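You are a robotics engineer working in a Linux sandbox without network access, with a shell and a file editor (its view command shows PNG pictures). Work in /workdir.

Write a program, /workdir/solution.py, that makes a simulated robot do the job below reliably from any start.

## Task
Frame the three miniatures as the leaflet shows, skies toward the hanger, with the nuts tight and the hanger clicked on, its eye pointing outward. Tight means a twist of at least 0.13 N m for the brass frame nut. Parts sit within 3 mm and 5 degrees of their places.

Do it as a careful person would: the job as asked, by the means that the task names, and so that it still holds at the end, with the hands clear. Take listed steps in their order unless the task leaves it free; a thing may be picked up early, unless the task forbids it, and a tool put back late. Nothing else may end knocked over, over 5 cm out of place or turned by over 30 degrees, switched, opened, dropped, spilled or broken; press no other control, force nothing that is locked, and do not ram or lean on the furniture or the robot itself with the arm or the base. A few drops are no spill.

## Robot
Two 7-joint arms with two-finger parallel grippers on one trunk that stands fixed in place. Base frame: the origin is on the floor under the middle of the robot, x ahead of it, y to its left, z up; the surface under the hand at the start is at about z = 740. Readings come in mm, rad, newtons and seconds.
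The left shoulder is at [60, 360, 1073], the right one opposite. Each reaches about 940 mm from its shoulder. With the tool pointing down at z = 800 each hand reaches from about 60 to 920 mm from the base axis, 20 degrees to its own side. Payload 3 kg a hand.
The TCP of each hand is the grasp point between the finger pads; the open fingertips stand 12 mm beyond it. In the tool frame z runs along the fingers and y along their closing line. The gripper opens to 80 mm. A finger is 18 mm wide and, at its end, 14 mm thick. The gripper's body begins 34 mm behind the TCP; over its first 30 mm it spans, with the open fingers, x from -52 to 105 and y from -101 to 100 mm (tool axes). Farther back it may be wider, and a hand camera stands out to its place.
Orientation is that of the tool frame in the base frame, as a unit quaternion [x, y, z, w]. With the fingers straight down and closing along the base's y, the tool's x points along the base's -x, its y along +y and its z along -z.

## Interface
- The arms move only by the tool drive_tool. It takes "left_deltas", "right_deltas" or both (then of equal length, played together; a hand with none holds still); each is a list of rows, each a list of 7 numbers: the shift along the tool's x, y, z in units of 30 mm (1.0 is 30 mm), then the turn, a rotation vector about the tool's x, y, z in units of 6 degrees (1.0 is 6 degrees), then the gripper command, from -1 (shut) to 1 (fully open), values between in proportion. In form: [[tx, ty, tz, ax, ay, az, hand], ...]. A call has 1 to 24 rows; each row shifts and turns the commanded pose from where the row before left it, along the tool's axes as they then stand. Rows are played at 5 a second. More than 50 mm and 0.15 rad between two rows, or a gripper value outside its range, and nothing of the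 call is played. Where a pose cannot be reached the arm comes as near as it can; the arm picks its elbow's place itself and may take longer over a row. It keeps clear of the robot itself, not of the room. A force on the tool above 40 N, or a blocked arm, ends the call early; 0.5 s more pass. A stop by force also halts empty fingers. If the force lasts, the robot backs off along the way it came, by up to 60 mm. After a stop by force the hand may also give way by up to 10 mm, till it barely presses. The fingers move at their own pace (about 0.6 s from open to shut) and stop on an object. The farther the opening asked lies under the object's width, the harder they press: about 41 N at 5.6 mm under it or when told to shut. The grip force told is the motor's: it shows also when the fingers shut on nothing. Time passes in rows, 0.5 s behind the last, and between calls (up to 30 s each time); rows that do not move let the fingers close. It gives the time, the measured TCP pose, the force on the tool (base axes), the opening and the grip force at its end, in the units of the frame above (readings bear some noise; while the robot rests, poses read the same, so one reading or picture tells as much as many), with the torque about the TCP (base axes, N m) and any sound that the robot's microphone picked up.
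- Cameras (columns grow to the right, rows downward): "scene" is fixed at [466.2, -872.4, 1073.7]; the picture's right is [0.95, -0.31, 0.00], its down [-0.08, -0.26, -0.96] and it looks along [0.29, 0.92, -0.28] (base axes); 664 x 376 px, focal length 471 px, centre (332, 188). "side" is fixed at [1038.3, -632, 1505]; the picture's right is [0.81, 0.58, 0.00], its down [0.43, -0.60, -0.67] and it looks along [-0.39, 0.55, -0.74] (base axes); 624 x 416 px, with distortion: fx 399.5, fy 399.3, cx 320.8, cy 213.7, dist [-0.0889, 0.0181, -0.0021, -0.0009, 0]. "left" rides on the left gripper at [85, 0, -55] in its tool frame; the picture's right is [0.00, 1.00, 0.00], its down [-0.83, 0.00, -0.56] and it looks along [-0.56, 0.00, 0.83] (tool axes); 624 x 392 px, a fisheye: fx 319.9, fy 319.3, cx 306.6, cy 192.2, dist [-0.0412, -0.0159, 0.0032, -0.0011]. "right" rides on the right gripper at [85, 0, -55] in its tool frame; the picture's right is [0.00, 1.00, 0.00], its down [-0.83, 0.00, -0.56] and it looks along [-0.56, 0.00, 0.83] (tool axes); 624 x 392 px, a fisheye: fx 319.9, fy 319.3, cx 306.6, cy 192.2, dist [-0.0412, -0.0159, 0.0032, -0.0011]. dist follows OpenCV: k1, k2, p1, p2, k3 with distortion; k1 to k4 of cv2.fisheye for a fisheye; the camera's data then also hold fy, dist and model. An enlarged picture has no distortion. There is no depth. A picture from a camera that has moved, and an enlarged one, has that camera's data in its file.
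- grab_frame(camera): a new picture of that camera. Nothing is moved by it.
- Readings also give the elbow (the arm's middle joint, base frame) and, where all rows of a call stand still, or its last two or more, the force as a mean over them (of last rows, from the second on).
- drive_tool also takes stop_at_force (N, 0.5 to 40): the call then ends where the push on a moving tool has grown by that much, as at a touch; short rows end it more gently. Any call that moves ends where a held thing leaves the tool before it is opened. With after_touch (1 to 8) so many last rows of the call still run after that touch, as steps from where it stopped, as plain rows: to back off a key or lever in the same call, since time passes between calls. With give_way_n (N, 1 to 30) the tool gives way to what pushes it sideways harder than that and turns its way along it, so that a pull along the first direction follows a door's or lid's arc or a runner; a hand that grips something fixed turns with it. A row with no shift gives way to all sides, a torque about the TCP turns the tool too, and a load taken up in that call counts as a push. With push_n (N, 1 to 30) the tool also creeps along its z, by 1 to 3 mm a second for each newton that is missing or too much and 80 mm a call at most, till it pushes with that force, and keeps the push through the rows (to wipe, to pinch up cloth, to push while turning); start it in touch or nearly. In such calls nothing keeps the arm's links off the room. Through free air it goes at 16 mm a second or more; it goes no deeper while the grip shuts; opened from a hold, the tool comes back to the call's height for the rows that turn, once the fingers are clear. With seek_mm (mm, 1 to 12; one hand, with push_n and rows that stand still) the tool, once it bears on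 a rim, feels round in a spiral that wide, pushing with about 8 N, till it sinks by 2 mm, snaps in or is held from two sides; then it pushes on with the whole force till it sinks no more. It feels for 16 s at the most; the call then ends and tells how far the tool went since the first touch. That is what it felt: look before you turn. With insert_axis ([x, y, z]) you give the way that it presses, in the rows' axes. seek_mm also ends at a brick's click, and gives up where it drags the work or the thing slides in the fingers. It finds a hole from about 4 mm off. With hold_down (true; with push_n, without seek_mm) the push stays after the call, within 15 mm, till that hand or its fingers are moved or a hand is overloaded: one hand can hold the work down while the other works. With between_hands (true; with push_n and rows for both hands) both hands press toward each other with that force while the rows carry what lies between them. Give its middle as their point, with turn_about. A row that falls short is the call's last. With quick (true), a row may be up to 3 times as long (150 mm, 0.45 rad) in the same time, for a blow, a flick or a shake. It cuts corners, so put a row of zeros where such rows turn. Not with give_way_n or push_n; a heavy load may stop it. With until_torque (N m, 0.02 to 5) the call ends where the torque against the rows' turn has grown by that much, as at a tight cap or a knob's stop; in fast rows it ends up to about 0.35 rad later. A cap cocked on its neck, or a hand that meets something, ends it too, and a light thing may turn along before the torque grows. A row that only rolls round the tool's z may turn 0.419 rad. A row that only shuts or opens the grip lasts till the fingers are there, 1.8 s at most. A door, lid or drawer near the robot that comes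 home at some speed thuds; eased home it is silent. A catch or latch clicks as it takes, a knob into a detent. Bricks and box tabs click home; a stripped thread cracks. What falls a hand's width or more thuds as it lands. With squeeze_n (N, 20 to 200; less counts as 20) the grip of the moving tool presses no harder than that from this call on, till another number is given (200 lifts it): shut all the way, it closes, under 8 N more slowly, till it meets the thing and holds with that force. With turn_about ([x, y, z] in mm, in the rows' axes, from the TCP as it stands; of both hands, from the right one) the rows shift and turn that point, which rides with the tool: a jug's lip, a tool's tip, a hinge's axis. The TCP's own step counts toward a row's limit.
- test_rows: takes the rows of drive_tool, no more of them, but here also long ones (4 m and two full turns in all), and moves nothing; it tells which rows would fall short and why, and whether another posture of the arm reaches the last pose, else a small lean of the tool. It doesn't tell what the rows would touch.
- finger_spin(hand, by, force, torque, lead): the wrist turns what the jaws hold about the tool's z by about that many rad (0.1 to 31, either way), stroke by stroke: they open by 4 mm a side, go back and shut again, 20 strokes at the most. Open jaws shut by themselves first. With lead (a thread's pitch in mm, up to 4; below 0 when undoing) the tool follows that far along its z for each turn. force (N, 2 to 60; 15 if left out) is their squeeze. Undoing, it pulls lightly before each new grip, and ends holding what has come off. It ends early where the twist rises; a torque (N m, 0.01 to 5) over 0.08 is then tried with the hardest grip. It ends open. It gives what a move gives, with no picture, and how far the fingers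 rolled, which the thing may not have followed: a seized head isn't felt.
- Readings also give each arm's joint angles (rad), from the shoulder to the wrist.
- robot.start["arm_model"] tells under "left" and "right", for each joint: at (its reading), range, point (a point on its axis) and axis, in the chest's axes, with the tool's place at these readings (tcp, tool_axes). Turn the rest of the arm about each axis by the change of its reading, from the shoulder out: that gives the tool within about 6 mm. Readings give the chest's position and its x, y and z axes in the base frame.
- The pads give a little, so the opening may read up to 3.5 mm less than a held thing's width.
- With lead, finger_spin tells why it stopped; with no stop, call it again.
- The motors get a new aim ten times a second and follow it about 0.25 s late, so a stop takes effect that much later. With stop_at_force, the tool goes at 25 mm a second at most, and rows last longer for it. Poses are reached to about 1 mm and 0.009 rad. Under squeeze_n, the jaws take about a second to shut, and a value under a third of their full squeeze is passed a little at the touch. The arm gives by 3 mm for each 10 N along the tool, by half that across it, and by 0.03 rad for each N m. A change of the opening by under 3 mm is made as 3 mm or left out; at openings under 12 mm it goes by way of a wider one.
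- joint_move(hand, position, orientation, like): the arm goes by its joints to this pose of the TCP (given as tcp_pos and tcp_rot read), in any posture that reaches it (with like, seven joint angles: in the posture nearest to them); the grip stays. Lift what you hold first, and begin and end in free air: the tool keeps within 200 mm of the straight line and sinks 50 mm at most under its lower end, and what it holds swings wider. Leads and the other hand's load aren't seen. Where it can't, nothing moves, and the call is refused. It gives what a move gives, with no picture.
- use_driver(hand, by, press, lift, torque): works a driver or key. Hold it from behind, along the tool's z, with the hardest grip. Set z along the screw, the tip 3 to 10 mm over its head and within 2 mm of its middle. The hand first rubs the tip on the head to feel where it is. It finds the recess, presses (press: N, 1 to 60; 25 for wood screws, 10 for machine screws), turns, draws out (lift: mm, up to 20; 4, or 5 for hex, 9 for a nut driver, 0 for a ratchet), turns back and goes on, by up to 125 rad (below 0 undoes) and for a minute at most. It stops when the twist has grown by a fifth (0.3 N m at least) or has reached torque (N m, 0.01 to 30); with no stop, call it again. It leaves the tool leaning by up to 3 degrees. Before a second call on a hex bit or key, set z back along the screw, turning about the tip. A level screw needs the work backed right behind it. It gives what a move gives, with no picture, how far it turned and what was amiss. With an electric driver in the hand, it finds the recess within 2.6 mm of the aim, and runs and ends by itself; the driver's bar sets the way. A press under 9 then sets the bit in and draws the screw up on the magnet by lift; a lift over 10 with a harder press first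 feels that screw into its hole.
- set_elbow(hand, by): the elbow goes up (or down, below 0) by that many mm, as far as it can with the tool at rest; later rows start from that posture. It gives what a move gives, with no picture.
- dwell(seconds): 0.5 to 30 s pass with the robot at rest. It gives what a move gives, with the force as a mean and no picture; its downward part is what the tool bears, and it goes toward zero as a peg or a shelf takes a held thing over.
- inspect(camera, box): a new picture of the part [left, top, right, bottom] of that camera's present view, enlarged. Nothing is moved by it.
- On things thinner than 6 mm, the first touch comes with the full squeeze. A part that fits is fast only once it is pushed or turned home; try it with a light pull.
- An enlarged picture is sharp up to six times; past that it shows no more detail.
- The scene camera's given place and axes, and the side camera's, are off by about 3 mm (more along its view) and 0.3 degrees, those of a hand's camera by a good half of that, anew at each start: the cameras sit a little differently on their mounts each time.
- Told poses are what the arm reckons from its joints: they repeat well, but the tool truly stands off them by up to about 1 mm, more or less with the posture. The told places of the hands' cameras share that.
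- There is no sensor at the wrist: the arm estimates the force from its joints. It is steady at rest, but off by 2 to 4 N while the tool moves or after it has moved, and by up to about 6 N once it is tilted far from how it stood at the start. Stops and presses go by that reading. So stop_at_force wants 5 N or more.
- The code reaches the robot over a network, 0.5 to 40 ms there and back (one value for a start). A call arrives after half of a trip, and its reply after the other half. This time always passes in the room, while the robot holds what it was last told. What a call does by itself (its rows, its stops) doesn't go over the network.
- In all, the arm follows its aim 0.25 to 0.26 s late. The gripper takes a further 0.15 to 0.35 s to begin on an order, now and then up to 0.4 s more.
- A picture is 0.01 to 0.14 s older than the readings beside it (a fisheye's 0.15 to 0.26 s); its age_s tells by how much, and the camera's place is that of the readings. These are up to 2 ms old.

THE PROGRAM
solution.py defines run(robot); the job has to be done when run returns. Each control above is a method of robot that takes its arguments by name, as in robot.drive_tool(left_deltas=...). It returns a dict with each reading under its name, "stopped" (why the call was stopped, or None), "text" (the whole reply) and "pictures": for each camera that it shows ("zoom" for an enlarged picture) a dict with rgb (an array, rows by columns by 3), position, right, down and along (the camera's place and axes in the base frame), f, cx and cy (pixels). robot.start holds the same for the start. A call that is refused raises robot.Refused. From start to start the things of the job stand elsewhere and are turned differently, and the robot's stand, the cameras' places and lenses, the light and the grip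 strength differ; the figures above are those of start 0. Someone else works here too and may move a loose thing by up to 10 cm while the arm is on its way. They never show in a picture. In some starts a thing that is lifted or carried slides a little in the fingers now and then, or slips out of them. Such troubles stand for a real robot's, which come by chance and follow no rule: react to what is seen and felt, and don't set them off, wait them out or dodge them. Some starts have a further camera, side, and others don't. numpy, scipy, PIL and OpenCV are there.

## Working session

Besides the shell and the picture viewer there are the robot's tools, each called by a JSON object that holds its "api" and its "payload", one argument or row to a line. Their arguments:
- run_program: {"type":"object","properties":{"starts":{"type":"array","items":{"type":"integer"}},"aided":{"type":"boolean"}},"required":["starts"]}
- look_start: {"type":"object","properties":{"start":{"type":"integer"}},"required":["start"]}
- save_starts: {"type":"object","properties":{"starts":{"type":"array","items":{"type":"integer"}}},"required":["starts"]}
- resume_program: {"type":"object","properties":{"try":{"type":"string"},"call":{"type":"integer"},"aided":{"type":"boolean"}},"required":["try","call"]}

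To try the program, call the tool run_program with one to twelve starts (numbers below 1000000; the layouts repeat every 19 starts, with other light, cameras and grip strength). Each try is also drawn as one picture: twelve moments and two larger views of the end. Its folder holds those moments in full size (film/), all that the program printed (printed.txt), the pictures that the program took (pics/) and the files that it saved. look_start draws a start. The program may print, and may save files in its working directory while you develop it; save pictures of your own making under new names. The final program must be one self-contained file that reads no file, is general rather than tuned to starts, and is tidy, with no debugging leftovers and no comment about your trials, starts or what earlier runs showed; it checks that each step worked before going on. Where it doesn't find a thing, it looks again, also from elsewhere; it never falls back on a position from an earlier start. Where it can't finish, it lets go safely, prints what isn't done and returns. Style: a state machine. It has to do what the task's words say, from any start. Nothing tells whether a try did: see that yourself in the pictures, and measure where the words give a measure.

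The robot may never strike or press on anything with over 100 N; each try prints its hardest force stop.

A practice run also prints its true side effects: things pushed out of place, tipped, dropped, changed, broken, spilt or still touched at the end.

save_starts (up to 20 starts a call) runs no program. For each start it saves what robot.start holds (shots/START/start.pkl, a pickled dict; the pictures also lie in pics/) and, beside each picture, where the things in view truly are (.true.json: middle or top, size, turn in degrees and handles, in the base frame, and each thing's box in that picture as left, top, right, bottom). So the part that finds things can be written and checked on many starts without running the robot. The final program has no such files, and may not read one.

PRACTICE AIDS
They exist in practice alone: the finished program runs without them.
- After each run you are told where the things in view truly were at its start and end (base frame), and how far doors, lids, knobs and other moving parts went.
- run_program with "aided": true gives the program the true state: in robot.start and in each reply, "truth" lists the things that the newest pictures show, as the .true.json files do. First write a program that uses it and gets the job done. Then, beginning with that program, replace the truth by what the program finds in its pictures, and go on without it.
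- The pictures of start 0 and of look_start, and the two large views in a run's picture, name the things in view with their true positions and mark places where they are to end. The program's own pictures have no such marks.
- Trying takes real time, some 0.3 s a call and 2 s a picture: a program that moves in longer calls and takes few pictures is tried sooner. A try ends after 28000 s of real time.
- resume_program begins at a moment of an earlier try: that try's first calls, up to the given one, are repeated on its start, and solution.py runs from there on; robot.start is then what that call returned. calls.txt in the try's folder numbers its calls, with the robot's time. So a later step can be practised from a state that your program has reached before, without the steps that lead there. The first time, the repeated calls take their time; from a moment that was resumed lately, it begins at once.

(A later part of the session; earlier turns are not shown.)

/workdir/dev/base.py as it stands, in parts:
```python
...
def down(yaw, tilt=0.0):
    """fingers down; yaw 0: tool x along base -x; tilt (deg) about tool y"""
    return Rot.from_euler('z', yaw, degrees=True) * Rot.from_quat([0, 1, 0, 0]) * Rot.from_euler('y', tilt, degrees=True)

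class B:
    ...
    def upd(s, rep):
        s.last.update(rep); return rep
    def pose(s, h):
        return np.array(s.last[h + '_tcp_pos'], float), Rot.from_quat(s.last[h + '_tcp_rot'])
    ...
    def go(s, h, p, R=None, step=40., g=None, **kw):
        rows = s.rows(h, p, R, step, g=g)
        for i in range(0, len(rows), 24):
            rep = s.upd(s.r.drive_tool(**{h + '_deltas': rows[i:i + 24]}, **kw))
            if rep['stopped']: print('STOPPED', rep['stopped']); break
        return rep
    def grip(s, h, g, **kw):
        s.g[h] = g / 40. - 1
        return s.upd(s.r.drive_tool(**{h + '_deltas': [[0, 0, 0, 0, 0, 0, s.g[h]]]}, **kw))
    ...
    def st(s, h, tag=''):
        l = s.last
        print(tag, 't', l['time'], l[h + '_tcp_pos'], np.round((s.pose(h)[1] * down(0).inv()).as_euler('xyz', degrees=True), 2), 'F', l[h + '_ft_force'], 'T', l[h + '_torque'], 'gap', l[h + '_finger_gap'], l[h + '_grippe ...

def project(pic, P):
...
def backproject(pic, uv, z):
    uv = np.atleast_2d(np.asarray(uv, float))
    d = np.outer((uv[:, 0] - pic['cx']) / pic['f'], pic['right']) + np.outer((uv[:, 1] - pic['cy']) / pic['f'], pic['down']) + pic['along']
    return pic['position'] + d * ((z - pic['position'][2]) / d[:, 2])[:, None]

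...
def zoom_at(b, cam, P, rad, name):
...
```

{"api": "run_program", "payload": {
  "starts": [0],
  "aided": true
}}

```text
start 0: the program ran to its end; ended at 29 s after 32 calls; force stops 0; side effects: none; picture: runs/003_start0/film.png
truly, at the start (base frame, mm): frame back middle [790.0, 0.0, 763.0], turned -90.0 degrees; pink dawn miniature middle [717.0, 325.0, 754.0], turned -89.0 degrees; cream spacer middle [602.0, 388.0, 754.0], turned -93.0 degrees; clear pane middle [827.0, 398.0, 753.0], turned -90.0 degrees; blue noon miniature middle [720.0, 241.0, 754.0], turned -87.0 degrees; cream spacer middle [603.0, 310.0, 754.0], turned -90.0 degrees; clear pane middle [829.0, 312.0, 753.0], turned -89.0 degrees; orange dusk miniature middle [715.0, 398.0, 754.0], turned -90.0 degrees; cream spacer middle [603.0, 228.0, 754.0], turned -92.0 degrees; clear pane middle [829.0, 220.0, 753.0], turned -83.0 degrees; short frame bar middle [792.0, -253.0, 748.0], turned -85.0 degrees; short frame bar middle [901.0, -304.0, 748.0], turned 5.0 degrees; short frame bar middle [725.0, -318.0, 748.0], turned -92.0 degrees; short frame bar middle [592.0, -352.0, 748.0], turned 179.0 degrees; long frame rail middle [562.0, 10.0, 745.0], turned -91.0 degrees; long frame rail middle [643.0, 20.0, 745.0], turned -95.0 degrees
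truly, at the end (base frame, mm): frame back middle [790.0, 0.0, 763.0], turned -90.0 degrees; pink dawn miniature middle [717.0, 325.0, 754.0], turned -89.0 degrees; cream spacer middle [602.0, 388.0, 754.0], turned -93.0 degrees; clear pane middle [827.0, 398.0, 753.0], turned -90.0 degrees; blue noon miniature middle [720.0, 241.0, 754.0], turned -87.0 degrees; cream spacer middle [603.0, 310.0, 754.0], turned -90.0 degrees; clear pane middle [829.0, 312.0, 753.0], turned -89.0 degrees; orange dusk miniature middle [715.0, 398.0, 754.0], turned -90.0 degrees; cream spacer middle [603.0, 228.0, 754.0], turned -92.0 degrees; clear pane middle [829.0, 220.0, 753.0], turned -83.0 degrees; short frame bar middle [792.0, -253.0, 748.0], turned -85.0 degrees; short frame bar middle [901.0, -304.0, 748.0], turned 5.0 degrees; short frame bar middle [725.0, -318.0, 748.0], turned -92.0 degrees; short frame bar middle [592.0, -352.0, 748.0], turned 179.0 degrees; long frame rail middle [562.0, 10.0, 745.0], turned -91.0 degrees; long frame rail middle [643.0, 20.0, 745.0], turned -95.0 degrees
7. 264.]
 t 3.3 [560.1, 310.1, 929.2] [ 0.   -0.23  0.  ] F [0.4, 0.0, -0.7] T [0.18, 0.08, 0.03] gap 80.1 0.0 None
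spacers [148.   5. 467. 324.] 1.47 times; it has an f, cx and cy of its own 471.5 312.0 379.4 (624, 624, 3) [314. 338.]
 t 5.5 [828.3, 313.3, 819.5] [0.   0.23 0.  ] F [0.7, 0.4, -0.6] T [-0.06, 0.15, 0.01] gap 80.1 0.0 None
pane [173.  71. 436. 335.] 2.02 times; it has an f, cx and cy of its own 646.0 319.0 283.6 (624, 624, 3) [316. 305.]
 t 8.6 [601.4, 448.0, 999.6] [0. 0. 0.] F [0.4, 1.0, 0.7] T [0.02, 0.13, 0.05] gap 80.1 0.0 None
 t 11.5 [760.8, -1.5, 951.3] [ 0.    0.   -0.11] F [0.5, 1.1, -0.8] T [-0.18, 0.12, -0.04] gap 80.1 0.0 None
frameA [141.   0. 477. 311.] 1.37 times; it has an f, cx and cy of its own 437.7 307.0 394.1 (624, 624, 3) [310. 327.]
 t 13.8 [789.3, -67.8, 849.3] [0. 0. 0.] F [-0.8, -0.5, 0.3] T [-0.08, 0.01, 0.0] gap 80.1 0.0 None
frameB [137.  13. 469. 345.] 1.42 times; it has an f, cx and cy of its own 455.1 323.3 346.4 (624, 624, 3) [317. 327.]
 t 17.0 [790.8, -99.8, 880.6] [8.000e-02 2.400e-01 9.016e+01] F [-1.6, 0.1, -1.6] T [-0.12, -0.08, -0.1] gap 80.1 0.1 None
frameC [161.  45. 456. 340.] 1.75 times; it has an f, cx and cy of its own 559.3 309.4 313.7 (624, 624, 3) [310. 312.]
tabC [173. 227. 245. 300.] 7.00 times; it has an f, cx and cy of its own 2238.3 1062.8 -239.2 (624, 624, 3) [333. 290.]
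 t 20.3 [538.6, -339.6, 878.5] [ 0.23 -0.23 -0.34] F [0.2, 0.3, -0.2] T [-0.02, 0.17, 0.04] gap 80.1 0.0 None
 t 21.4 [530.2, -339.7, 800.3] [0.12 0.34 0.23] F [0.1, 0.7, -1.1] T [-0.12, 0.0, -0.01] gap 80.1 0.0 None
hangA [226. 146. 386. 306.] 3.62 times; it has an f, cx and cy of its own 1158.1 314.4 179.9 (624, 624, 3) [312. 305.]
 t 22.8 [529.6, -213.8, 799.5] [-0.23 -0.23  0.12] F [-0.3, -0.2, -1.5] T [-0.07, -0.03, -0.01] gap 80.1 0.0 None
nutA [256. 201. 362. 307.] 5.49 times; it has an f, cx and cy of its own 1756.8 297.3 -48.9 (624, 624, 3) [310. 298.]
 t 25.4 [561.8, -0.4, 900.9] [0.11 0.   0.  ] F [0.0, 0.4, -1.3] T [-0.11, 0.09, -0.02] gap 80.1 0.2 None
railsA [109.   0. 506. 372.] 1.07 times; it has an f, cx and cy of its own 342.7 312.2 327.2 (624, 624, 3) [312. 307.]
 t 27.2 [478.6, 0.5, 800.0] [  0.2  -30.02  -0.29] F [-0.2, -1.2, -3.2] T [0.04, -0.11, 0.03] gap 80.1 0.1 None
railsB [ 56.   0. 557. 392.] 0.68 times; it has an f, cx and cy of its own 216.3 313.6 303.5 (624, 624, 3) [314. 336.]
 t 29.0 [499.9, -199.5, 900.8] [ 0.34 -0.    0.11] F [-0.3, 2.7, -0.8] T [-0.31, 0.02, -0.04] gap 80.1 0.0 None
```

```bash
cd /workdir && cat > dev/mo.py <<'E'
import sys,cv2,numpy as np
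def montage(files,cols=3,size=624,out='/workdir/dev/v.png',label=True):
    ims=[]
    for f in files:
        im=cv2.imread(f) if isinstance(f,str) else f
        s=size/im.shape[1]; im=cv2.resize(im,None,fx=s,fy=s,interpolation=cv2.INTER_AREA)
        if label and isinstance(f,str): cv2.putText(im,f.split('/')[-1][:-4],(5,16),0,0.5,(0,255,255),1)
        ims.append(im)
    rows=[]
    for i in range(0,len(ims),cols):
        r=ims[i:i+cols]; H=max(a.shape[0] for a in r)
        R=np.zeros((H,size*cols,3),np.uint8)
        for j,a in enumerate(r): R[:a.shape[0],j*size:j*size+a.shape[1]]=a[:,:size]
        rows.append(R)
    cv2.imwrite(out,np.vstack(rows))
if __name__=='__main__':
    montage(sys.argv[3:],int(sys.argv[1]),int(sys.argv[2]))
E
cd runs/003_start0; python3 ../../dev/mo.py 3 624 frameA.png frameB.png frameC.png tabC.png hangA.png nutA.png; cp ../../dev/v.png ../../dev/v1.png;  python3 ../../dev/mo.py 3 624 minis.png panes.png spacers.png s_bar.png s_rail.png s_frame.png
```

```text
(no output)
```

View /workdir/dev/v1.png

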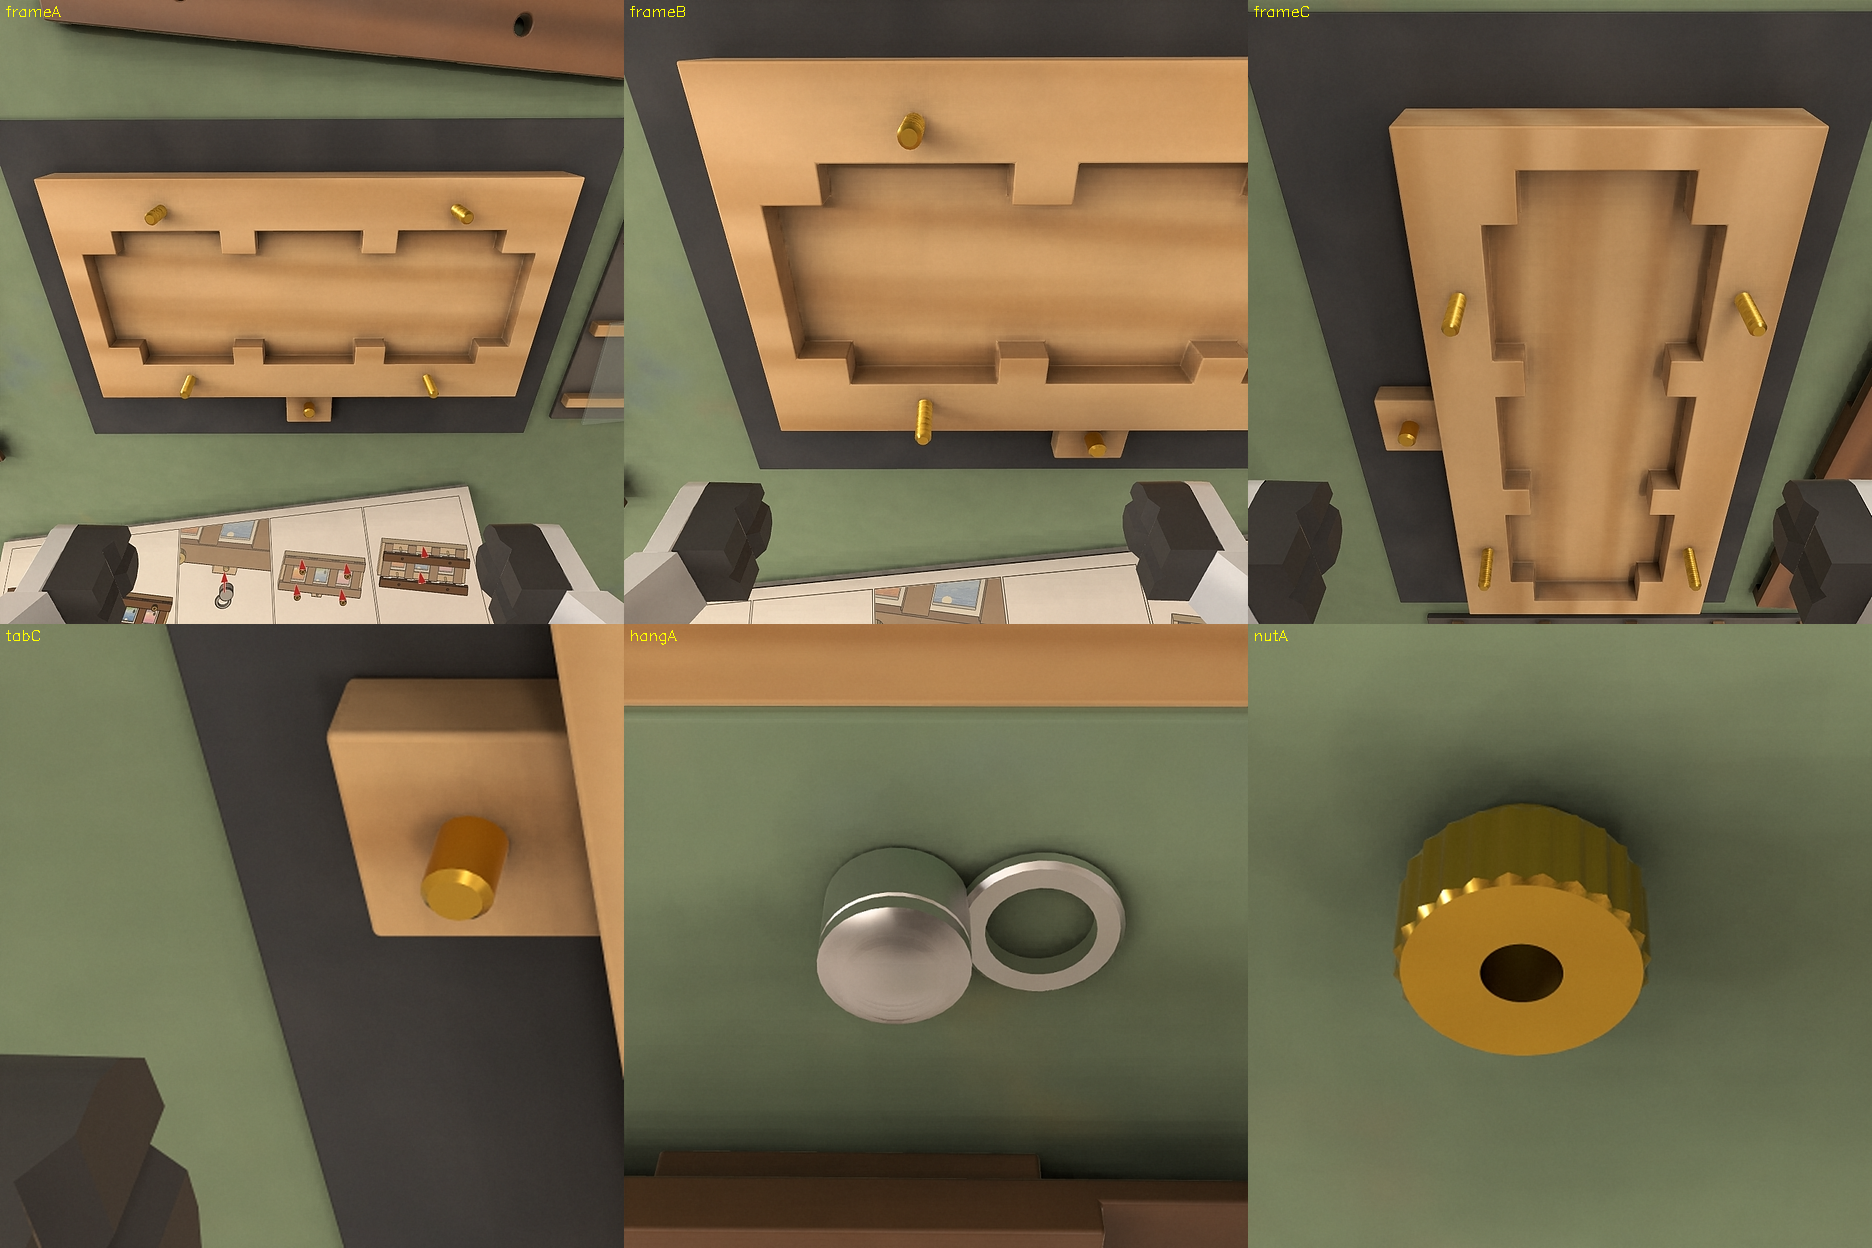

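View /workdir/dev/v.png

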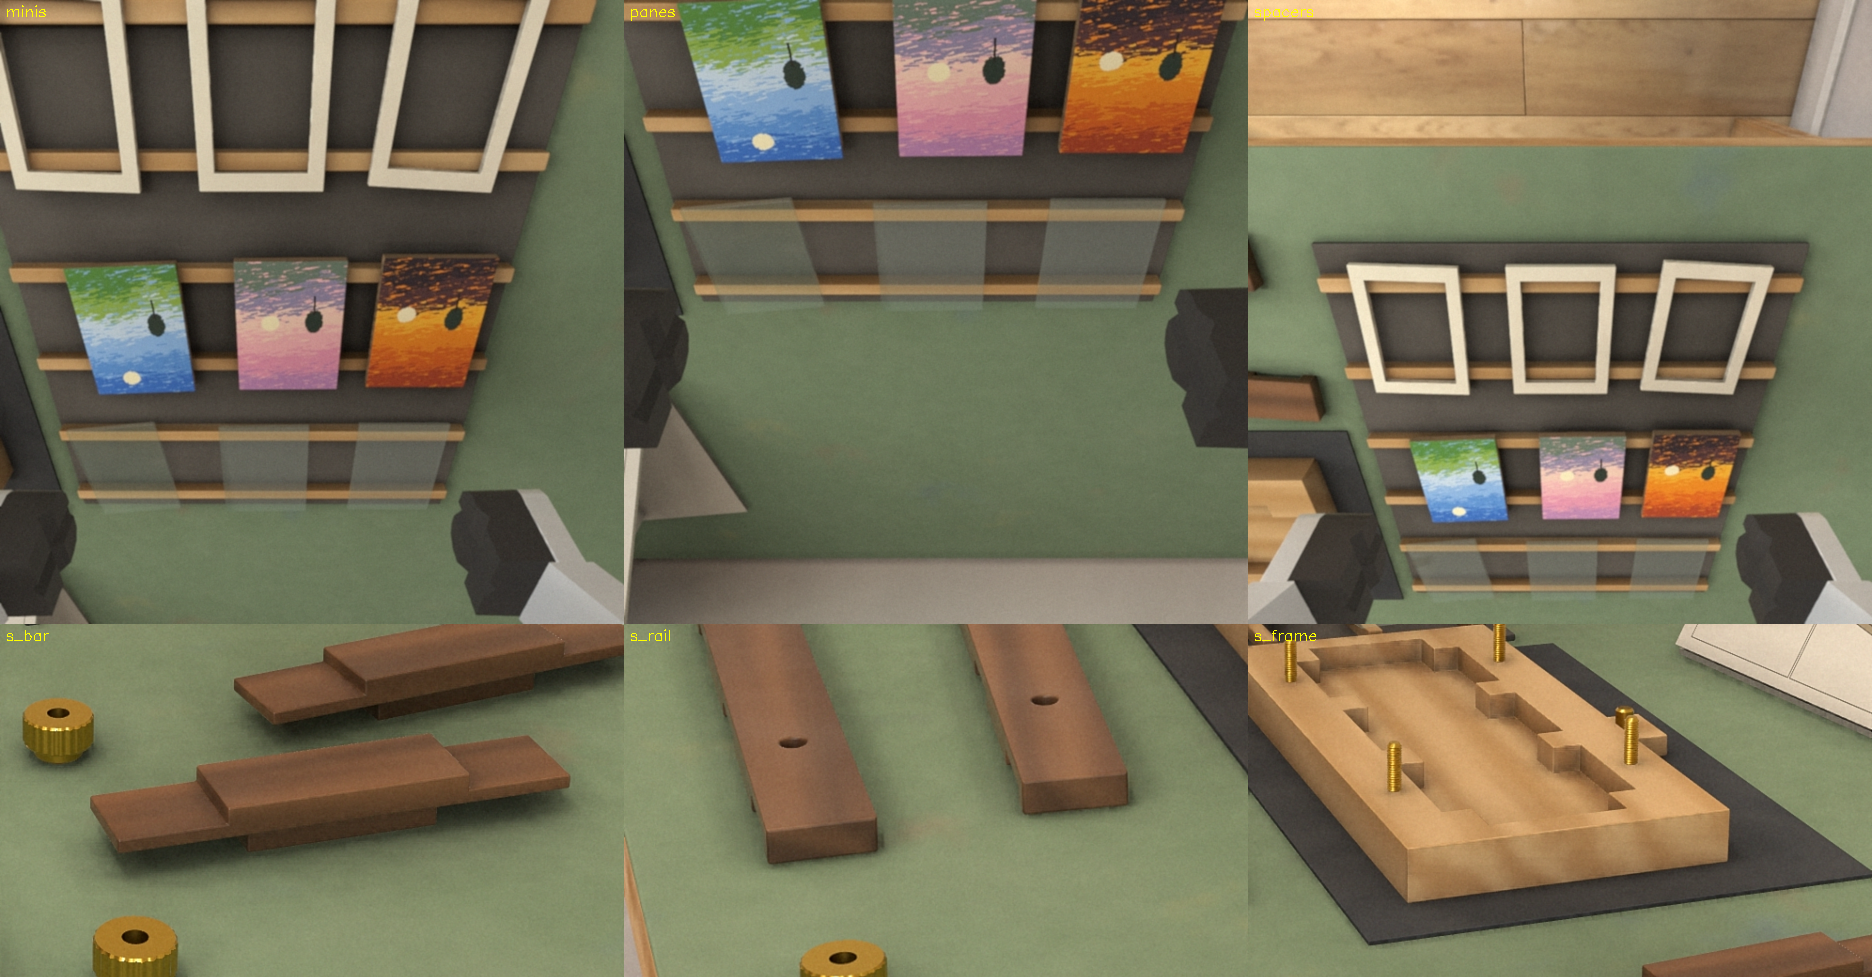

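```bash
cd /workdir && cat > dev/u.py <<'E'
import sys; sys.path.insert(0,'/workdir/dev')
from base import *
from mo import montage
np.set_printoptions(precision=2,suppress=True,linewidth=160)
def L(f): return pickle.load(open(f+'.pkl','rb'))
def ray(p,uv): 
    d=(uv[0]-p['cx'])/p['f']*p['right']+(uv[1]-p['cy'])/p['f']*p['down']+p['along']; return d/np.linalg.norm(d)
def tri(*obs):
    A=np.zeros((3,3));b=np.zeros(3)
    for p,uv in obs:
        d=ray(p,uv);M=np.eye(3)-np.outer(d,d);A+=M;b+=M@p['position']
    return np.linalg.solve(A,b)
def ortho(p,c,half,z,res=0.25,yaw=0):
    hx,hy=half if hasattr(half,'__len__') else (half,half)
    xs=np.arange(-hx,hx+1e-6,res);ys=np.arange(-hy,hy+1e-6,res)
    X,Y=np.meshgrid(xs,ys,indexing='ij')
    cs,sn=np.cos(np.radians(yaw)),np.sin(np.radians(yaw))
    P=np.stack([c[0]+X*cs-Y*sn,c[1]+X*sn+Y*cs,X*0+z],-1).reshape(-1,3)
    uv=project(p,P).reshape(X.shape+(2,)).astype(np.float32)
    return cv2.remap(p['rgb'],uv[...,0],uv[...,1],cv2.INTER_LINEAR)
E
cd runs/003_start0; python3 - <<'E'
import sys; sys.path.insert(0,'/workdir/dev')
from u import *
A,Bp,C,T,S=L('frameA'),L('frameB'),L('frameC'),L('tabC'),L('s_frame')
print('corner near right',tri((A,(35,179)),(Bp,(54,62)),(C,(580,127))), tri((C,(580,127)),(S,(160,225))))
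print('corner far right',tri((A,(104,397)),(Bp,(157,430)),(C,(142,127))))
print('bottom',tri((C,(554,109)),(S,(160,278))))
for z in (764,):
  print('A',backproject(A,[(35,179),(584,177),(104,397),(516,396),(112,231),(219,231),(256,231),(363,231),(398,231),(505,231),(83,254),(536,253),(112,348),(506,347),(147,364),(234,364),(263,364)],z))
  print('B',backproject(Bp,[(54,62),(157,430),(192,163),(390,163),(455,163),(199,205),(138,206),(173,358),(222,358),(227,383),(374,383),(422,383),(424,358)],z))
  print('C',backproject(C,[(142,127),(580,127),(269,170),(450,170),(269,225),(234,225),(479,225),(245,360),(248,397),(446,397),(257,489),(259,515),(221,613),(453,613)],z))
print('stud top',tri((A,(152,217)),(Bp,(285,139)),(C,(512,330))),tri((A,(186,394)),(Bp,(299,438)),(C,(201,330))))
print('stud tops',backproject(A,[(152,217),(186,394),(466,217),(433,394)],784))
print('tab',tri((A,(287,421)),(T,(329,112))), tri((A,(331,421)),(T,(376,312))))
print('peg top',tri((A,(308,412)),(T,(455,277)),(Bp,(473,450))))
print('floor',tri((Bp,(377,342)),(C,(277,344))), tri((A,(357,339)),(C,(283,471))))
Sb=L('s_bar'); 
print(backproject(Sb,[(197,142),(431,111),(468,148),(230,183)],757))
for z in (751,752,753): print(z,backproject(Sb,[(91,173),(118,216),(528,112),(570,150)],z))
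print(backproject(Sb,[(248,227),(436,198)],740))
N=L('nutA')
for z in (750,752,754):print(z,backproject(N,[(152,345),(396,345),(274,348),(232,348),(315,348),(274,431)],z))
print(backproject(N,[(274,180)],740))
print('nut top',tri((N,(274,348)),(Sb,(58,89))),tri((N,(274,348)),(L('s_rail'),(219,334))))
H=L('hangA')
for z in (750,752,754):print(z,backproject(H,[(193,340),(347,340),(272,399)],z))
print(backproject(H,[(272,224),(418,228)],740))
for z in (743,744,745):print(z,backproject(H,[(344,300),(501,300),(362,305),(473,305),(418,237),(418,366)],z))
montage(['railsA.png','railsB.png','s_hang.png','pane.png'],4,470)
E
```

```text
corner near right [ 708.78 -137.28  765.46] [ 710.43 -137.89  770.1 ]
corner far right [ 840.09 -137.46  766.19]
bottom [ 710.66 -138.01  750.32]
A [[ 708.79 -138.17  764.  ]
 [ 708.67  137.28  764.  ]
 [ 841.86 -138.55  764.  ]
 [ 841.58  138.47  764.  ]
 [ 734.09 -105.82  764.  ]
 [ 734.25  -48.55  764.  ]
 [ 734.3   -28.76  764.  ]
 [ 734.45   28.45  764.  ]
 [ 734.5    47.15  764.  ]
 [ 734.66  104.3   764.  ]
 [ 746.26 -124.9   764.  ]
 [ 746.36  124.23  764.  ]
 [ 804.67 -123.72  764.  ]
 [ 804.5   122.43  764.  ]
 [ 816.27 -104.21  764.  ]
 [ 816.38  -48.47  764.  ]
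 [ 816.42  -29.9   764.  ]]
B [[ 708.78 -138.17  764.  ]
 [ 841.97 -138.81  764.  ]
 [ 733.96 -106.11  764.  ]
 [ 734.07  -48.13  764.  ]
 [ 734.11  -29.11  764.  ]
 [ 746.24 -105.97  764.  ]
 [ 746.52 -124.85  764.  ]
 [ 804.21 -124.89  764.  ]
 [ 804.23 -106.27  764.  ]
 [ 816.37 -105.84  764.  ]
 [ 816.41  -47.84  764.  ]
 [ 816.42  -28.92  764.  ]
 [ 804.3   -29.61  764.  ]]
C [[ 840.73 -136.76  764.  ]
 [ 708.36 -136.71  764.  ]
 [ 802.92 -123.4   764.  ]
 [ 745.81 -123.37  764.  ]
 [ 803.68 -104.51  764.  ]
 [ 815.37 -104.52  764.  ]
 [ 733.45 -104.46  764.  ]
 [ 815.39  -46.96  764.  ]
 [ 815.4   -27.55  764.  ]
 [ 733.98  -27.43  764.  ]
 [ 814.71   30.17  764.  ]
 [ 814.74   49.53  764.  ]
 [ 841.19  139.42  764.  ]
 [ 707.1   139.86  764.  ]]
stud top [723.21 -76.39 784.93] [826.   -76.33 784.39]
stud tops [[722.77 -76.21 784.  ]
 [825.97 -76.14 784.  ]
 [723.18  75.21 784.  ]
 [826.27  75.66 784.  ]]
tab [870.12 -16.43 754.32] [870.64  15.61 753.77]
peg top [856.16  -0.98 762.87]
floor [803.54 -46.69 753.69] [803.37  30.21 753.74]
[[ 694.34 -296.99  757.  ]
 [ 760.52 -299.47  757.  ]
 [ 760.28 -321.68  757.  ]
 [ 694.23 -320.4   757.  ]]
751 [[ 666.16 -293.85  751.  ]
 [ 665.27 -317.42  751.  ]
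 [ 791.04 -297.25  751.  ]
 [ 791.04 -320.53  751.  ]]
752 [[ 665.54 -295.65  752.  ]
 [ 664.65 -319.14  752.  ]
 [ 790.03 -299.03  752.  ]
 [ 790.04 -322.24  752.  ]]
753 [[ 664.92 -297.44  753.  ]
 [ 664.04 -320.86  753.  ]
 [ 789.03 -300.82  753.  ]
 [ 789.03 -323.95  753.  ]]
[[ 702.08 -314.2   740.  ]
 [ 755.14 -315.05  740.  ]]
750 [[ 555.67 -226.45  750.  ]
 [ 555.54 -205.72  750.  ]
 [ 555.97 -216.08  750.  ]
 [ 555.99 -219.65  750.  ]
 [ 555.95 -212.59  750.  ]
 [ 566.48 -216.16  750.  ]]
752 [[ 553.53 -226.2   752.  ]
 [ 553.39 -205.87  752.  ]
 [ 553.82 -216.03  752.  ]
 [ 553.84 -219.54  752.  ]
 [ 553.8  -212.61  752.  ]
 [ 564.13 -216.11  752.  ]]
754 [[ 551.38 -225.95  754.  ]
 [ 551.25 -206.02  754.  ]
 [ 551.67 -215.98  754.  ]
 [ 551.69 -219.42  754.  ]
 [ 551.65 -212.63  754.  ]
 [ 561.78 -216.06  754.  ]]
[[ 545.9  -216.18  740.  ]]
nut top [ 660.29 -212.27  704.11] [ 551.74 -215.33  757.18]
750 [[ 538.89 -354.4   750.  ]
 [ 538.84 -335.74  750.  ]
 [ 548.74 -345.    750.  ]]
752 [[ 537.1  -354.13  752.  ]
 [ 537.05 -335.82  752.  ]
 [ 546.77 -344.9   752.  ]]
754 [[ 535.31 -353.85  754.  ]
 [ 535.26 -335.9   754.  ]
 [ 544.79 -344.81  754.  ]]
[[ 528.77 -344.95  740.  ]
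 [ 529.34 -326.89  740.  ]]
743 [[ 538.4  -335.96  743.  ]
 [ 538.35 -316.18  743.  ]
 [ 539.22 -333.67  743.  ]
 [ 539.18 -319.64  743.  ]
 [ 528.48 -327.16  743.  ]
 [ 549.62 -326.04  743.  ]]
744 [[ 537.57 -335.99  744.  ]
 [ 537.51 -316.39  744.  ]
 [ 538.38 -333.72  744.  ]
 [ 538.34 -319.82  744.  ]
 [ 527.74 -327.27  744.  ]
 [ 548.68 -326.16  744.  ]]
745 [[ 536.74 -336.03  745.  ]
 [ 536.68 -316.6   745.  ]
 [ 537.53 -333.78  745.  ]
 [ 537.49 -320.    745.  ]
 [ 526.99 -327.39  745.  ]
 [ 547.75 -326.29  745.  ]]
```

View /workdir/dev/v.png

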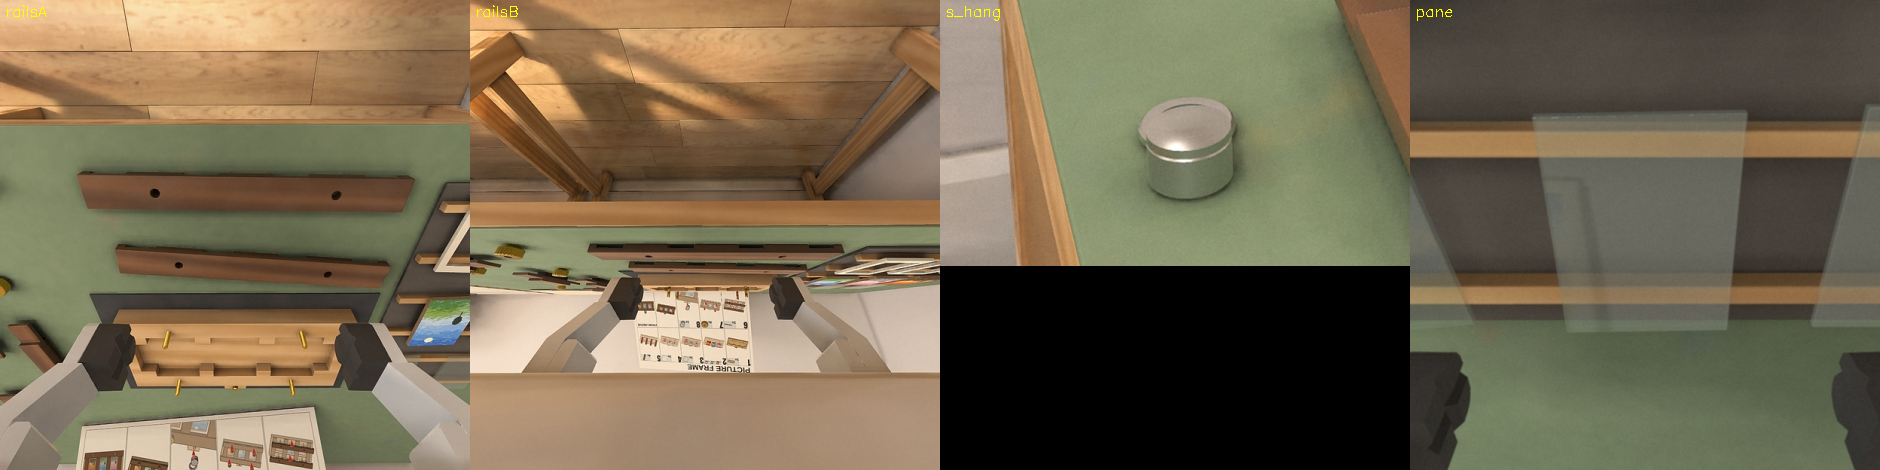

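```bash
cd /workdir && cat > dev/e3.py <<'E'
def run(robot):
    b = B(robot)
    np.set_printoptions(precision=2, suppress=True)
    b.go('left', [600, 450, 1000], down(0))
    h='right'
    b.go(h, [700, -100, 900], down(0)); b.st(h,'arrive')
    for i in range(2):
        b.upd(robot.dwell(seconds=0.5)); b.st(h,'dwell')
    for i in range(3):
        b.upd(robot.drive_tool(right_deltas=[[0,0,0,0,0,0,1]])); b.st(h,'zero')
    for d in [(0.3,0,0),(0.3,0,0),(0.3,0,0),(0.3,0,0),(-0.3,0,0),(-0.3,0,0),(-0.3,0,0),(-0.3,0,0),(0,0.3,0),(0,0.3,0),(0,0.3,0),(0,-0.3,0),(0,-0.3,0),(0,-0.3,0),(0,0,5),(0,0,5),(0,0,5),(0,0,-15)]:
        b.upd(robot.drive_tool(right_deltas=[[d[0]/30,d[1]/30,d[2]/30,0,0,0,1]])); b.st(h,str(d))
    for i in range(5):
        b.go(h, [700, -100, 900], down(0)); b.st(h,'servo')
    for h,P in (('right',[720,-40,900]),('left',[720,40,900])):
        for yaw in ((-60,0,60,120) if h=='right' else (60,0,-60,-120)):
            b.go(h,P,down(yaw)); b.upd(robot.dwell(seconds=0.5))
            zoom_at(b,h,[775,0,764],140,f'cal_{h}_{yaw}')
        b.go(h,[560,-300 if h=='right' else 560,830],down(0))
        for g in (80,50,20):
            b.grip(h,g); b.upd(robot.dwell(seconds=1)); b.st(h)
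            p,R=b.pose(h)
            for sgn in (-1,1):
                zoom_at(b,h,p+R.apply([0,sgn*(g/2+8),0]),24,f'fin_{h}_{g}_{sgn}')
            zoom_at(b,h,p,g/2+25,f'fin_{h}_{g}_b')
        p,R=b.pose(h)
        zoom_at(b,'scene',p+[-30,0,60],110,f'hand_{h}')
        if h=='right':
            zoom_at(b,'scene',p+[0,0,10],30,f'tips_{h}')
            b.go(h,p,down(80)); b.upd(robot.dwell(seconds=0.5))
            zoom_at(b,'scene',p+[0,0,10],30,f'tips2_{h}')
            zoom_at(b,'scene',p+[0,0,60],110,f'hand2_{h}')
        b.grip(h,80)
E
cat dev/base.py dev/e3.py > solution.py
```

```text
(no output)
```

{"api": "run_program", "payload": {
  "starts": [0],
  "aided": true
}}

```text
start 0: the program ran to its end; ended at 87 s after 95 calls; force stops 0; side effects: none; picture: runs/004_start0/film.png
truly, at the start (base frame, mm): frame back middle [790.0, 0.0, 763.0], turned -90.0 degrees; pink dawn miniature middle [717.0, 325.0, 754.0], turned -89.0 degrees; cream spacer middle [602.0, 388.0, 754.0], turned -93.0 degrees; clear pane middle [827.0, 398.0, 753.0], turned -90.0 degrees; blue noon miniature middle [720.0, 241.0, 754.0], turned -87.0 degrees; cream spacer middle [603.0, 310.0, 754.0], turned -90.0 degrees; clear pane middle [829.0, 312.0, 753.0], turned -89.0 degrees; orange dusk miniature middle [715.0, 398.0, 754.0], turned -90.0 degrees; cream spacer middle [603.0, 228.0, 754.0], turned -92.0 degrees; clear pane middle [829.0, 220.0, 753.0], turned -83.0 degrees; short frame bar middle [792.0, -253.0, 748.0], turned -85.0 degrees; short frame bar middle [901.0, -304.0, 748.0], turned 5.0 degrees; short frame bar middle [725.0, -318.0, 748.0], turned -92.0 degrees; short frame bar middle [592.0, -352.0, 748.0], turned 179.0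 degrees; long frame rail middle [562.0, 10.0, 745.0], turned -91.0 degrees; long frame rail middle [643.0, 20.0, 745.0], turned -95.0 degrees
truly, at the end (base frame, mm): frame back middle [790.0, 0.0, 763.0], turned -90.0 degrees; pink dawn miniature middle [717.0, 325.0, 754.0], turned -89.0 degrees; cream spacer middle [602.0, 388.0, 754.0], turned -93.0 degrees; clear pane middle [827.0, 398.0, 753.0], turned -90.0 degrees; blue noon miniature middle [720.0, 241.0, 754.0], turned -87.0 degrees; cream spacer middle [603.0, 310.0, 754.0], turned -90.0 degrees; clear pane middle [829.0, 312.0, 753.0], turned -89.0 degrees; orange dusk miniature middle [715.0, 398.0, 754.0], turned -90.0 degrees; cream spacer middle [603.0, 228.0, 754.0], turned -92.0 degrees; clear pane middle [829.0, 220.0, 753.0], turned -83.0 degrees; short frame bar middle [792.0, -253.0, 748.0], turned -85.0 degrees; short frame bar middle [901.0, -304.0, 748.0], turned 5.0 degrees; short frame bar middle [725.0, -318.0, 748.0], turned -92.0 degrees; short frame bar middle [592.0, -352.0, 748.0], turned 179.0 degrees; long frame rail middle [562.0, 10.0, 745.0], turned -91.0 degrees; long frame rail middle [643.0, 20.0, 745.0], turned -95.0 degrees
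 153.9 (376, 664, 3) [333. 189.]
tips_right [244. 216. 289. 261.] 8.36 times; it has an f, cx and cy of its own 3935.5 879.3 -225.6 (376, 664, 3) [334. 194.]
tips2_right [244. 216. 289. 261.] 8.36 times; it has an f, cx and cy of its own 3935.5 879.3 -225.6 (376, 664, 3) [334. 194.]
hand2_right [180. 117. 350. 287.] 2.21 times; it has an f, cx and cy of its own 1041.8 480.2 159.2 (376, 664, 3) [333. 190.]
cal_left_60 [  0.   0. 412. 333.] 0.45 times; it has an f, cx and cy of its own 145.5 311.8 311.8 (624, 624, 3) [263. 280.]
cal_left_0 [ 68.  17. 441. 390.] 1.00 times; it has an f, cx and cy of its own 318.6 431.0 282.8 (624, 624, 3) [379. 294.]
cal_left_-60 [160.  27. 529. 392.] 1.10 times; it has an f, cx and cy of its own 351.2 222.6 268.6 (624, 624, 3) [265. 288.]
cal_left_-120 [204.   0. 607. 347.] 0.45 times; it has an f, cx and cy of its own 145.5 311.8 311.8 (624, 624, 3) [358. 289.]
 t 79.0 [561.2, 560.5, 829.6] [-0.11 -0.11  0.11] F [0.2, 0.0, -0.7] T [-0.05, 0.17, 0.01] gap 80.1 0.1 None
fin_left_80_-1 [ 96. 240. 233. 377.] 2.59 times; it has an f, cx and cy of its own 829.9 820.3 -111.1 (624, 624, 3) [397. 236.]
fin_left_80_1 [382. 240. 519. 377.] 2.58 times; it has an f, cx and cy of its own 826.0 -198.0 -110.0 (624, 624, 3) [229. 235.]
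fin_left_80_b [102. 113. 513. 392.] 0.99 times; it has an f, cx and cy of its own 317.1 309.6 208.8 (624, 624, 3) [310. 341.]
 t 82.3 [561.2, 560.6, 829.6] [-0.11 -0.11  0.11] F [0.1, 0.0, -0.7] T [-0.05, 0.17, 0.02] gap 50.1 0.1 None
fin_left_50_-1 [133. 241. 277. 386.] 2.87 times; it has an f, cx and cy of its own 918.8 699.2 -142.2 (624, 624, 3) [378. 242.]
fin_left_50_1 [338. 241. 482. 386.] 2.86 times; it has an f, cx and cy of its own 916.4 -77.8 -141.9 (624, 624, 3) [249. 241.]
fin_left_50_b [149. 160. 466. 392.] 1.45 times; it has an f, cx and cy of its own 464.3 310.8 140.2 (624, 624, 3) [312. 334.]
 t 85.2 [561.2, 560.6, 829.6] [-0.11 -0.11  0.11] F [0.2, 0.0, -0.6] T [-0.05, 0.18, 0.01] gap 20.1 0.1 None
fin_left_20_-1 [175. 242. 325. 392.] 3.00 times; it has an f, cx and cy of its own 961.2 537.3 -151.8 (624, 624, 3) [355. 250.]
fin_left_20_1 [290. 242. 440. 391.] 3.00 times; it has an f, cx and cy of its own 959.3 83.8 -151.4 (624, 624, 3) [272. 250.]
fin_left_20_b [197. 208. 418. 392.] 2.23 times; it has an f, cx and cy of its own 711.9 310.5 13.8 (624, 624, 3) [313. 312.]
hand_left [168.  82. 240. 154.] 5.30 times; it has an f, cx and cy of its own 2494.3 1015.2 561.4 (376, 664, 3) [336. 191.]
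```

```bash
cd /workdir/runs/004_start0; head -30 printed.txt | cut -c1-110; python3 ../../dev/mo.py 3 624 hand_right.png hand2_right.png tips2_right.png fin_right_80_-1.png fin_right_20_b.png fin_left_80_1.png
```

```text
arrive t 4.1 [700.8, -99.4, 900.3] [-0.11  0.11 -0.11] F [0.2, -0.8, -1.4] T [-0.02, -0.06, -0.09] gap 80.1 0.
dwell t 5.1 [700.4, -100.0, 899.5] [0. 0. 0.] F [0.1, -0.8, -1.5] T [-0.06, 0.1, -0.11] gap 80.1 0.0 None
dwell t 6.1 [700.5, -100.0, 899.5] [0. 0. 0.] F [0.1, -0.8, -1.5] T [-0.05, 0.09, -0.11] gap 80.1 0.0 None
zero t 6.8 [700.5, -100.0, 899.5] [0. 0. 0.] F [0.1, -0.8, -1.4] T [-0.06, 0.09, -0.11] gap 80.1 0.0 None
zero t 7.6 [700.5, -100.0, 899.5] [0. 0. 0.] F [0.1, -0.8, -1.5] T [-0.06, 0.08, -0.1] gap 80.1 0.1 None
zero t 8.3 [700.5, -100.0, 899.5] [0. 0. 0.] F [0.1, -0.8, -1.5] T [-0.06, 0.09, -0.11] gap 80.1 0.2 None
(0.3, 0, 0) t 9.0 [700.5, -100.0, 899.5] [0. 0. 0.] F [0.1, -0.8, -1.5] T [-0.06, 0.09, -0.11] gap 80.1 0.0 No
(0.3, 0, 0) t 9.8 [700.5, -100.0, 899.5] [0. 0. 0.] F [0.1, -0.9, -1.6] T [-0.04, 0.09, -0.11] gap 80.1 0.0 No
(0.3, 0, 0) t 10.5 [699.4, -99.5, 899.7] [0. 0. 0.] F [-0.2, -0.6, -1.3] T [-0.03, -0.02, -0.15] gap 80.1 0.0 
(0.3, 0, 0) t 11.2 [699.5, -99.5, 899.7] [0. 0. 0.] F [-0.2, -0.6, -1.4] T [-0.04, -0.02, -0.15] gap 80.1 0.0 
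(-0.3, 0, 0) t 11.9 [699.5, -99.6, 899.7] [0. 0. 0.] F [-0.3, -0.6, -1.4] T [-0.02, -0.02, -0.15] gap 80.1 0.1
(-0.3, 0, 0) t 12.7 [699.5, -99.5, 899.7] [0. 0. 0.] F [-0.2, -0.6, -1.3] T [-0.04, -0.01, -0.15] gap 80.1 0.1
(-0.3, 0, 0) t 13.4 [699.5, -99.5, 899.7] [0. 0. 0.] F [-0.3, -0.6, -1.4] T [-0.04, -0.02, -0.15] gap 80.1 0.1
(-0.3, 0, 0) t 14.1 [700.6, -100.0, 899.6] [0. 0. 0.] F [-0.3, -0.5, -1.3] T [-0.07, -0.03, -0.14] gap 80.1 0.
(0, 0.3, 0) t 14.8 [700.5, -99.9, 899.7] [0. 0. 0.] F [-0.2, -0.5, -1.3] T [-0.07, -0.01, -0.15] gap 80.1 0.0 
(0, 0.3, 0) t 15.6 [700.6, -100.0, 899.7] [0. 0. 0.] F [-0.2, -0.5, -1.3] T [-0.09, -0.01, -0.15] gap 80.1 0.0
(0, 0.3, 0) t 16.3 [700.9, -99.0, 900.9] [0. 0. 0.] F [-0.4, -0.9, -1.3] T [-0.06, 0.0, -0.11] gap 80.1 0.0 No
(0, -0.3, 0) t 17.0 [700.8, -99.1, 900.7] [0. 0. 0.] F [-0.5, -0.9, -1.3] T [-0.06, -0.01, -0.1] gap 80.1 0.1 
(0, -0.3, 0) t 17.7 [700.5, -100.1, 900.6] [0. 0. 0.] F [-0.2, -0.7, -1.2] T [-0.03, 0.09, -0.05] gap 80.1 0.1
(0, -0.3, 0) t 18.5 [700.6, -100.0, 900.7] [0. 0. 0.] F [-0.2, -0.8, -1.1] T [-0.01, 0.07, -0.06] gap 80.1 0.0
(0, 0, 5) t 19.2 [700.7, -100.0, 895.9] [0. 0. 0.] F [-0.4, -0.9, -0.7] T [0.08, 0.04, -0.01] gap 80.1 0.1 Non
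(0, 0, 5) t 19.9 [700.7, -99.9, 890.4] [0. 0. 0.] F [-0.6, -1.1, 0.1] T [0.01, -0.02, -0.07] gap 80.1 0.0 None
(0, 0, 5) t 20.6 [700.5, -99.8, 884.6] [0. 0. 0.] F [-0.6, -1.0, 0.1] T [-0.03, -0.01, -0.01] gap 80.1 0.0 Non
(0, 0, -15) t 21.4 [700.3, -100.2, 899.7] [0. 0. 0.] F [0.3, 0.1, -1.4] T [-0.03, 0.02, -0.09] gap 80.1 0.0 No
servo t 22.1 [700.4, -100.0, 899.9] [0. 0. 0.] F [0.3, 0.2, -1.1] T [-0.04, 0.01, -0.08] gap 80.1 0.1 None
servo t 22.8 [700.4, -100.0, 899.9] [0. 0. 0.] F [0.3, 0.2, -1.1] T [-0.04, 0.03, -0.09] gap 80.1 0.1 None
servo t 23.6 [699.1, -99.7, 901.3] [0. 0. 0.] F [0.5, 0.2, -1.3] T [-0.01, 0.12, -0.13] gap 80.1 0.0 None
servo t 24.3 [700.4, -100.0, 899.6] [0. 0. 0.] F [0.5, -0.1, -0.3] T [0.03, 0.12, 0.0] gap 80.1 0.0 None
servo t 25.0 [700.2, -99.9, 899.4] [0. 0. 0.] F [0.4, -0.1, -0.2] T [0.03, 0.1, 0.0] gap 80.1 0.1 None
cal_right_-60 [202.   0. 614. 334.] 0.45 times; it has an f, cx and cy of its own 145.5 311.8 311.8 (624, 624,
```

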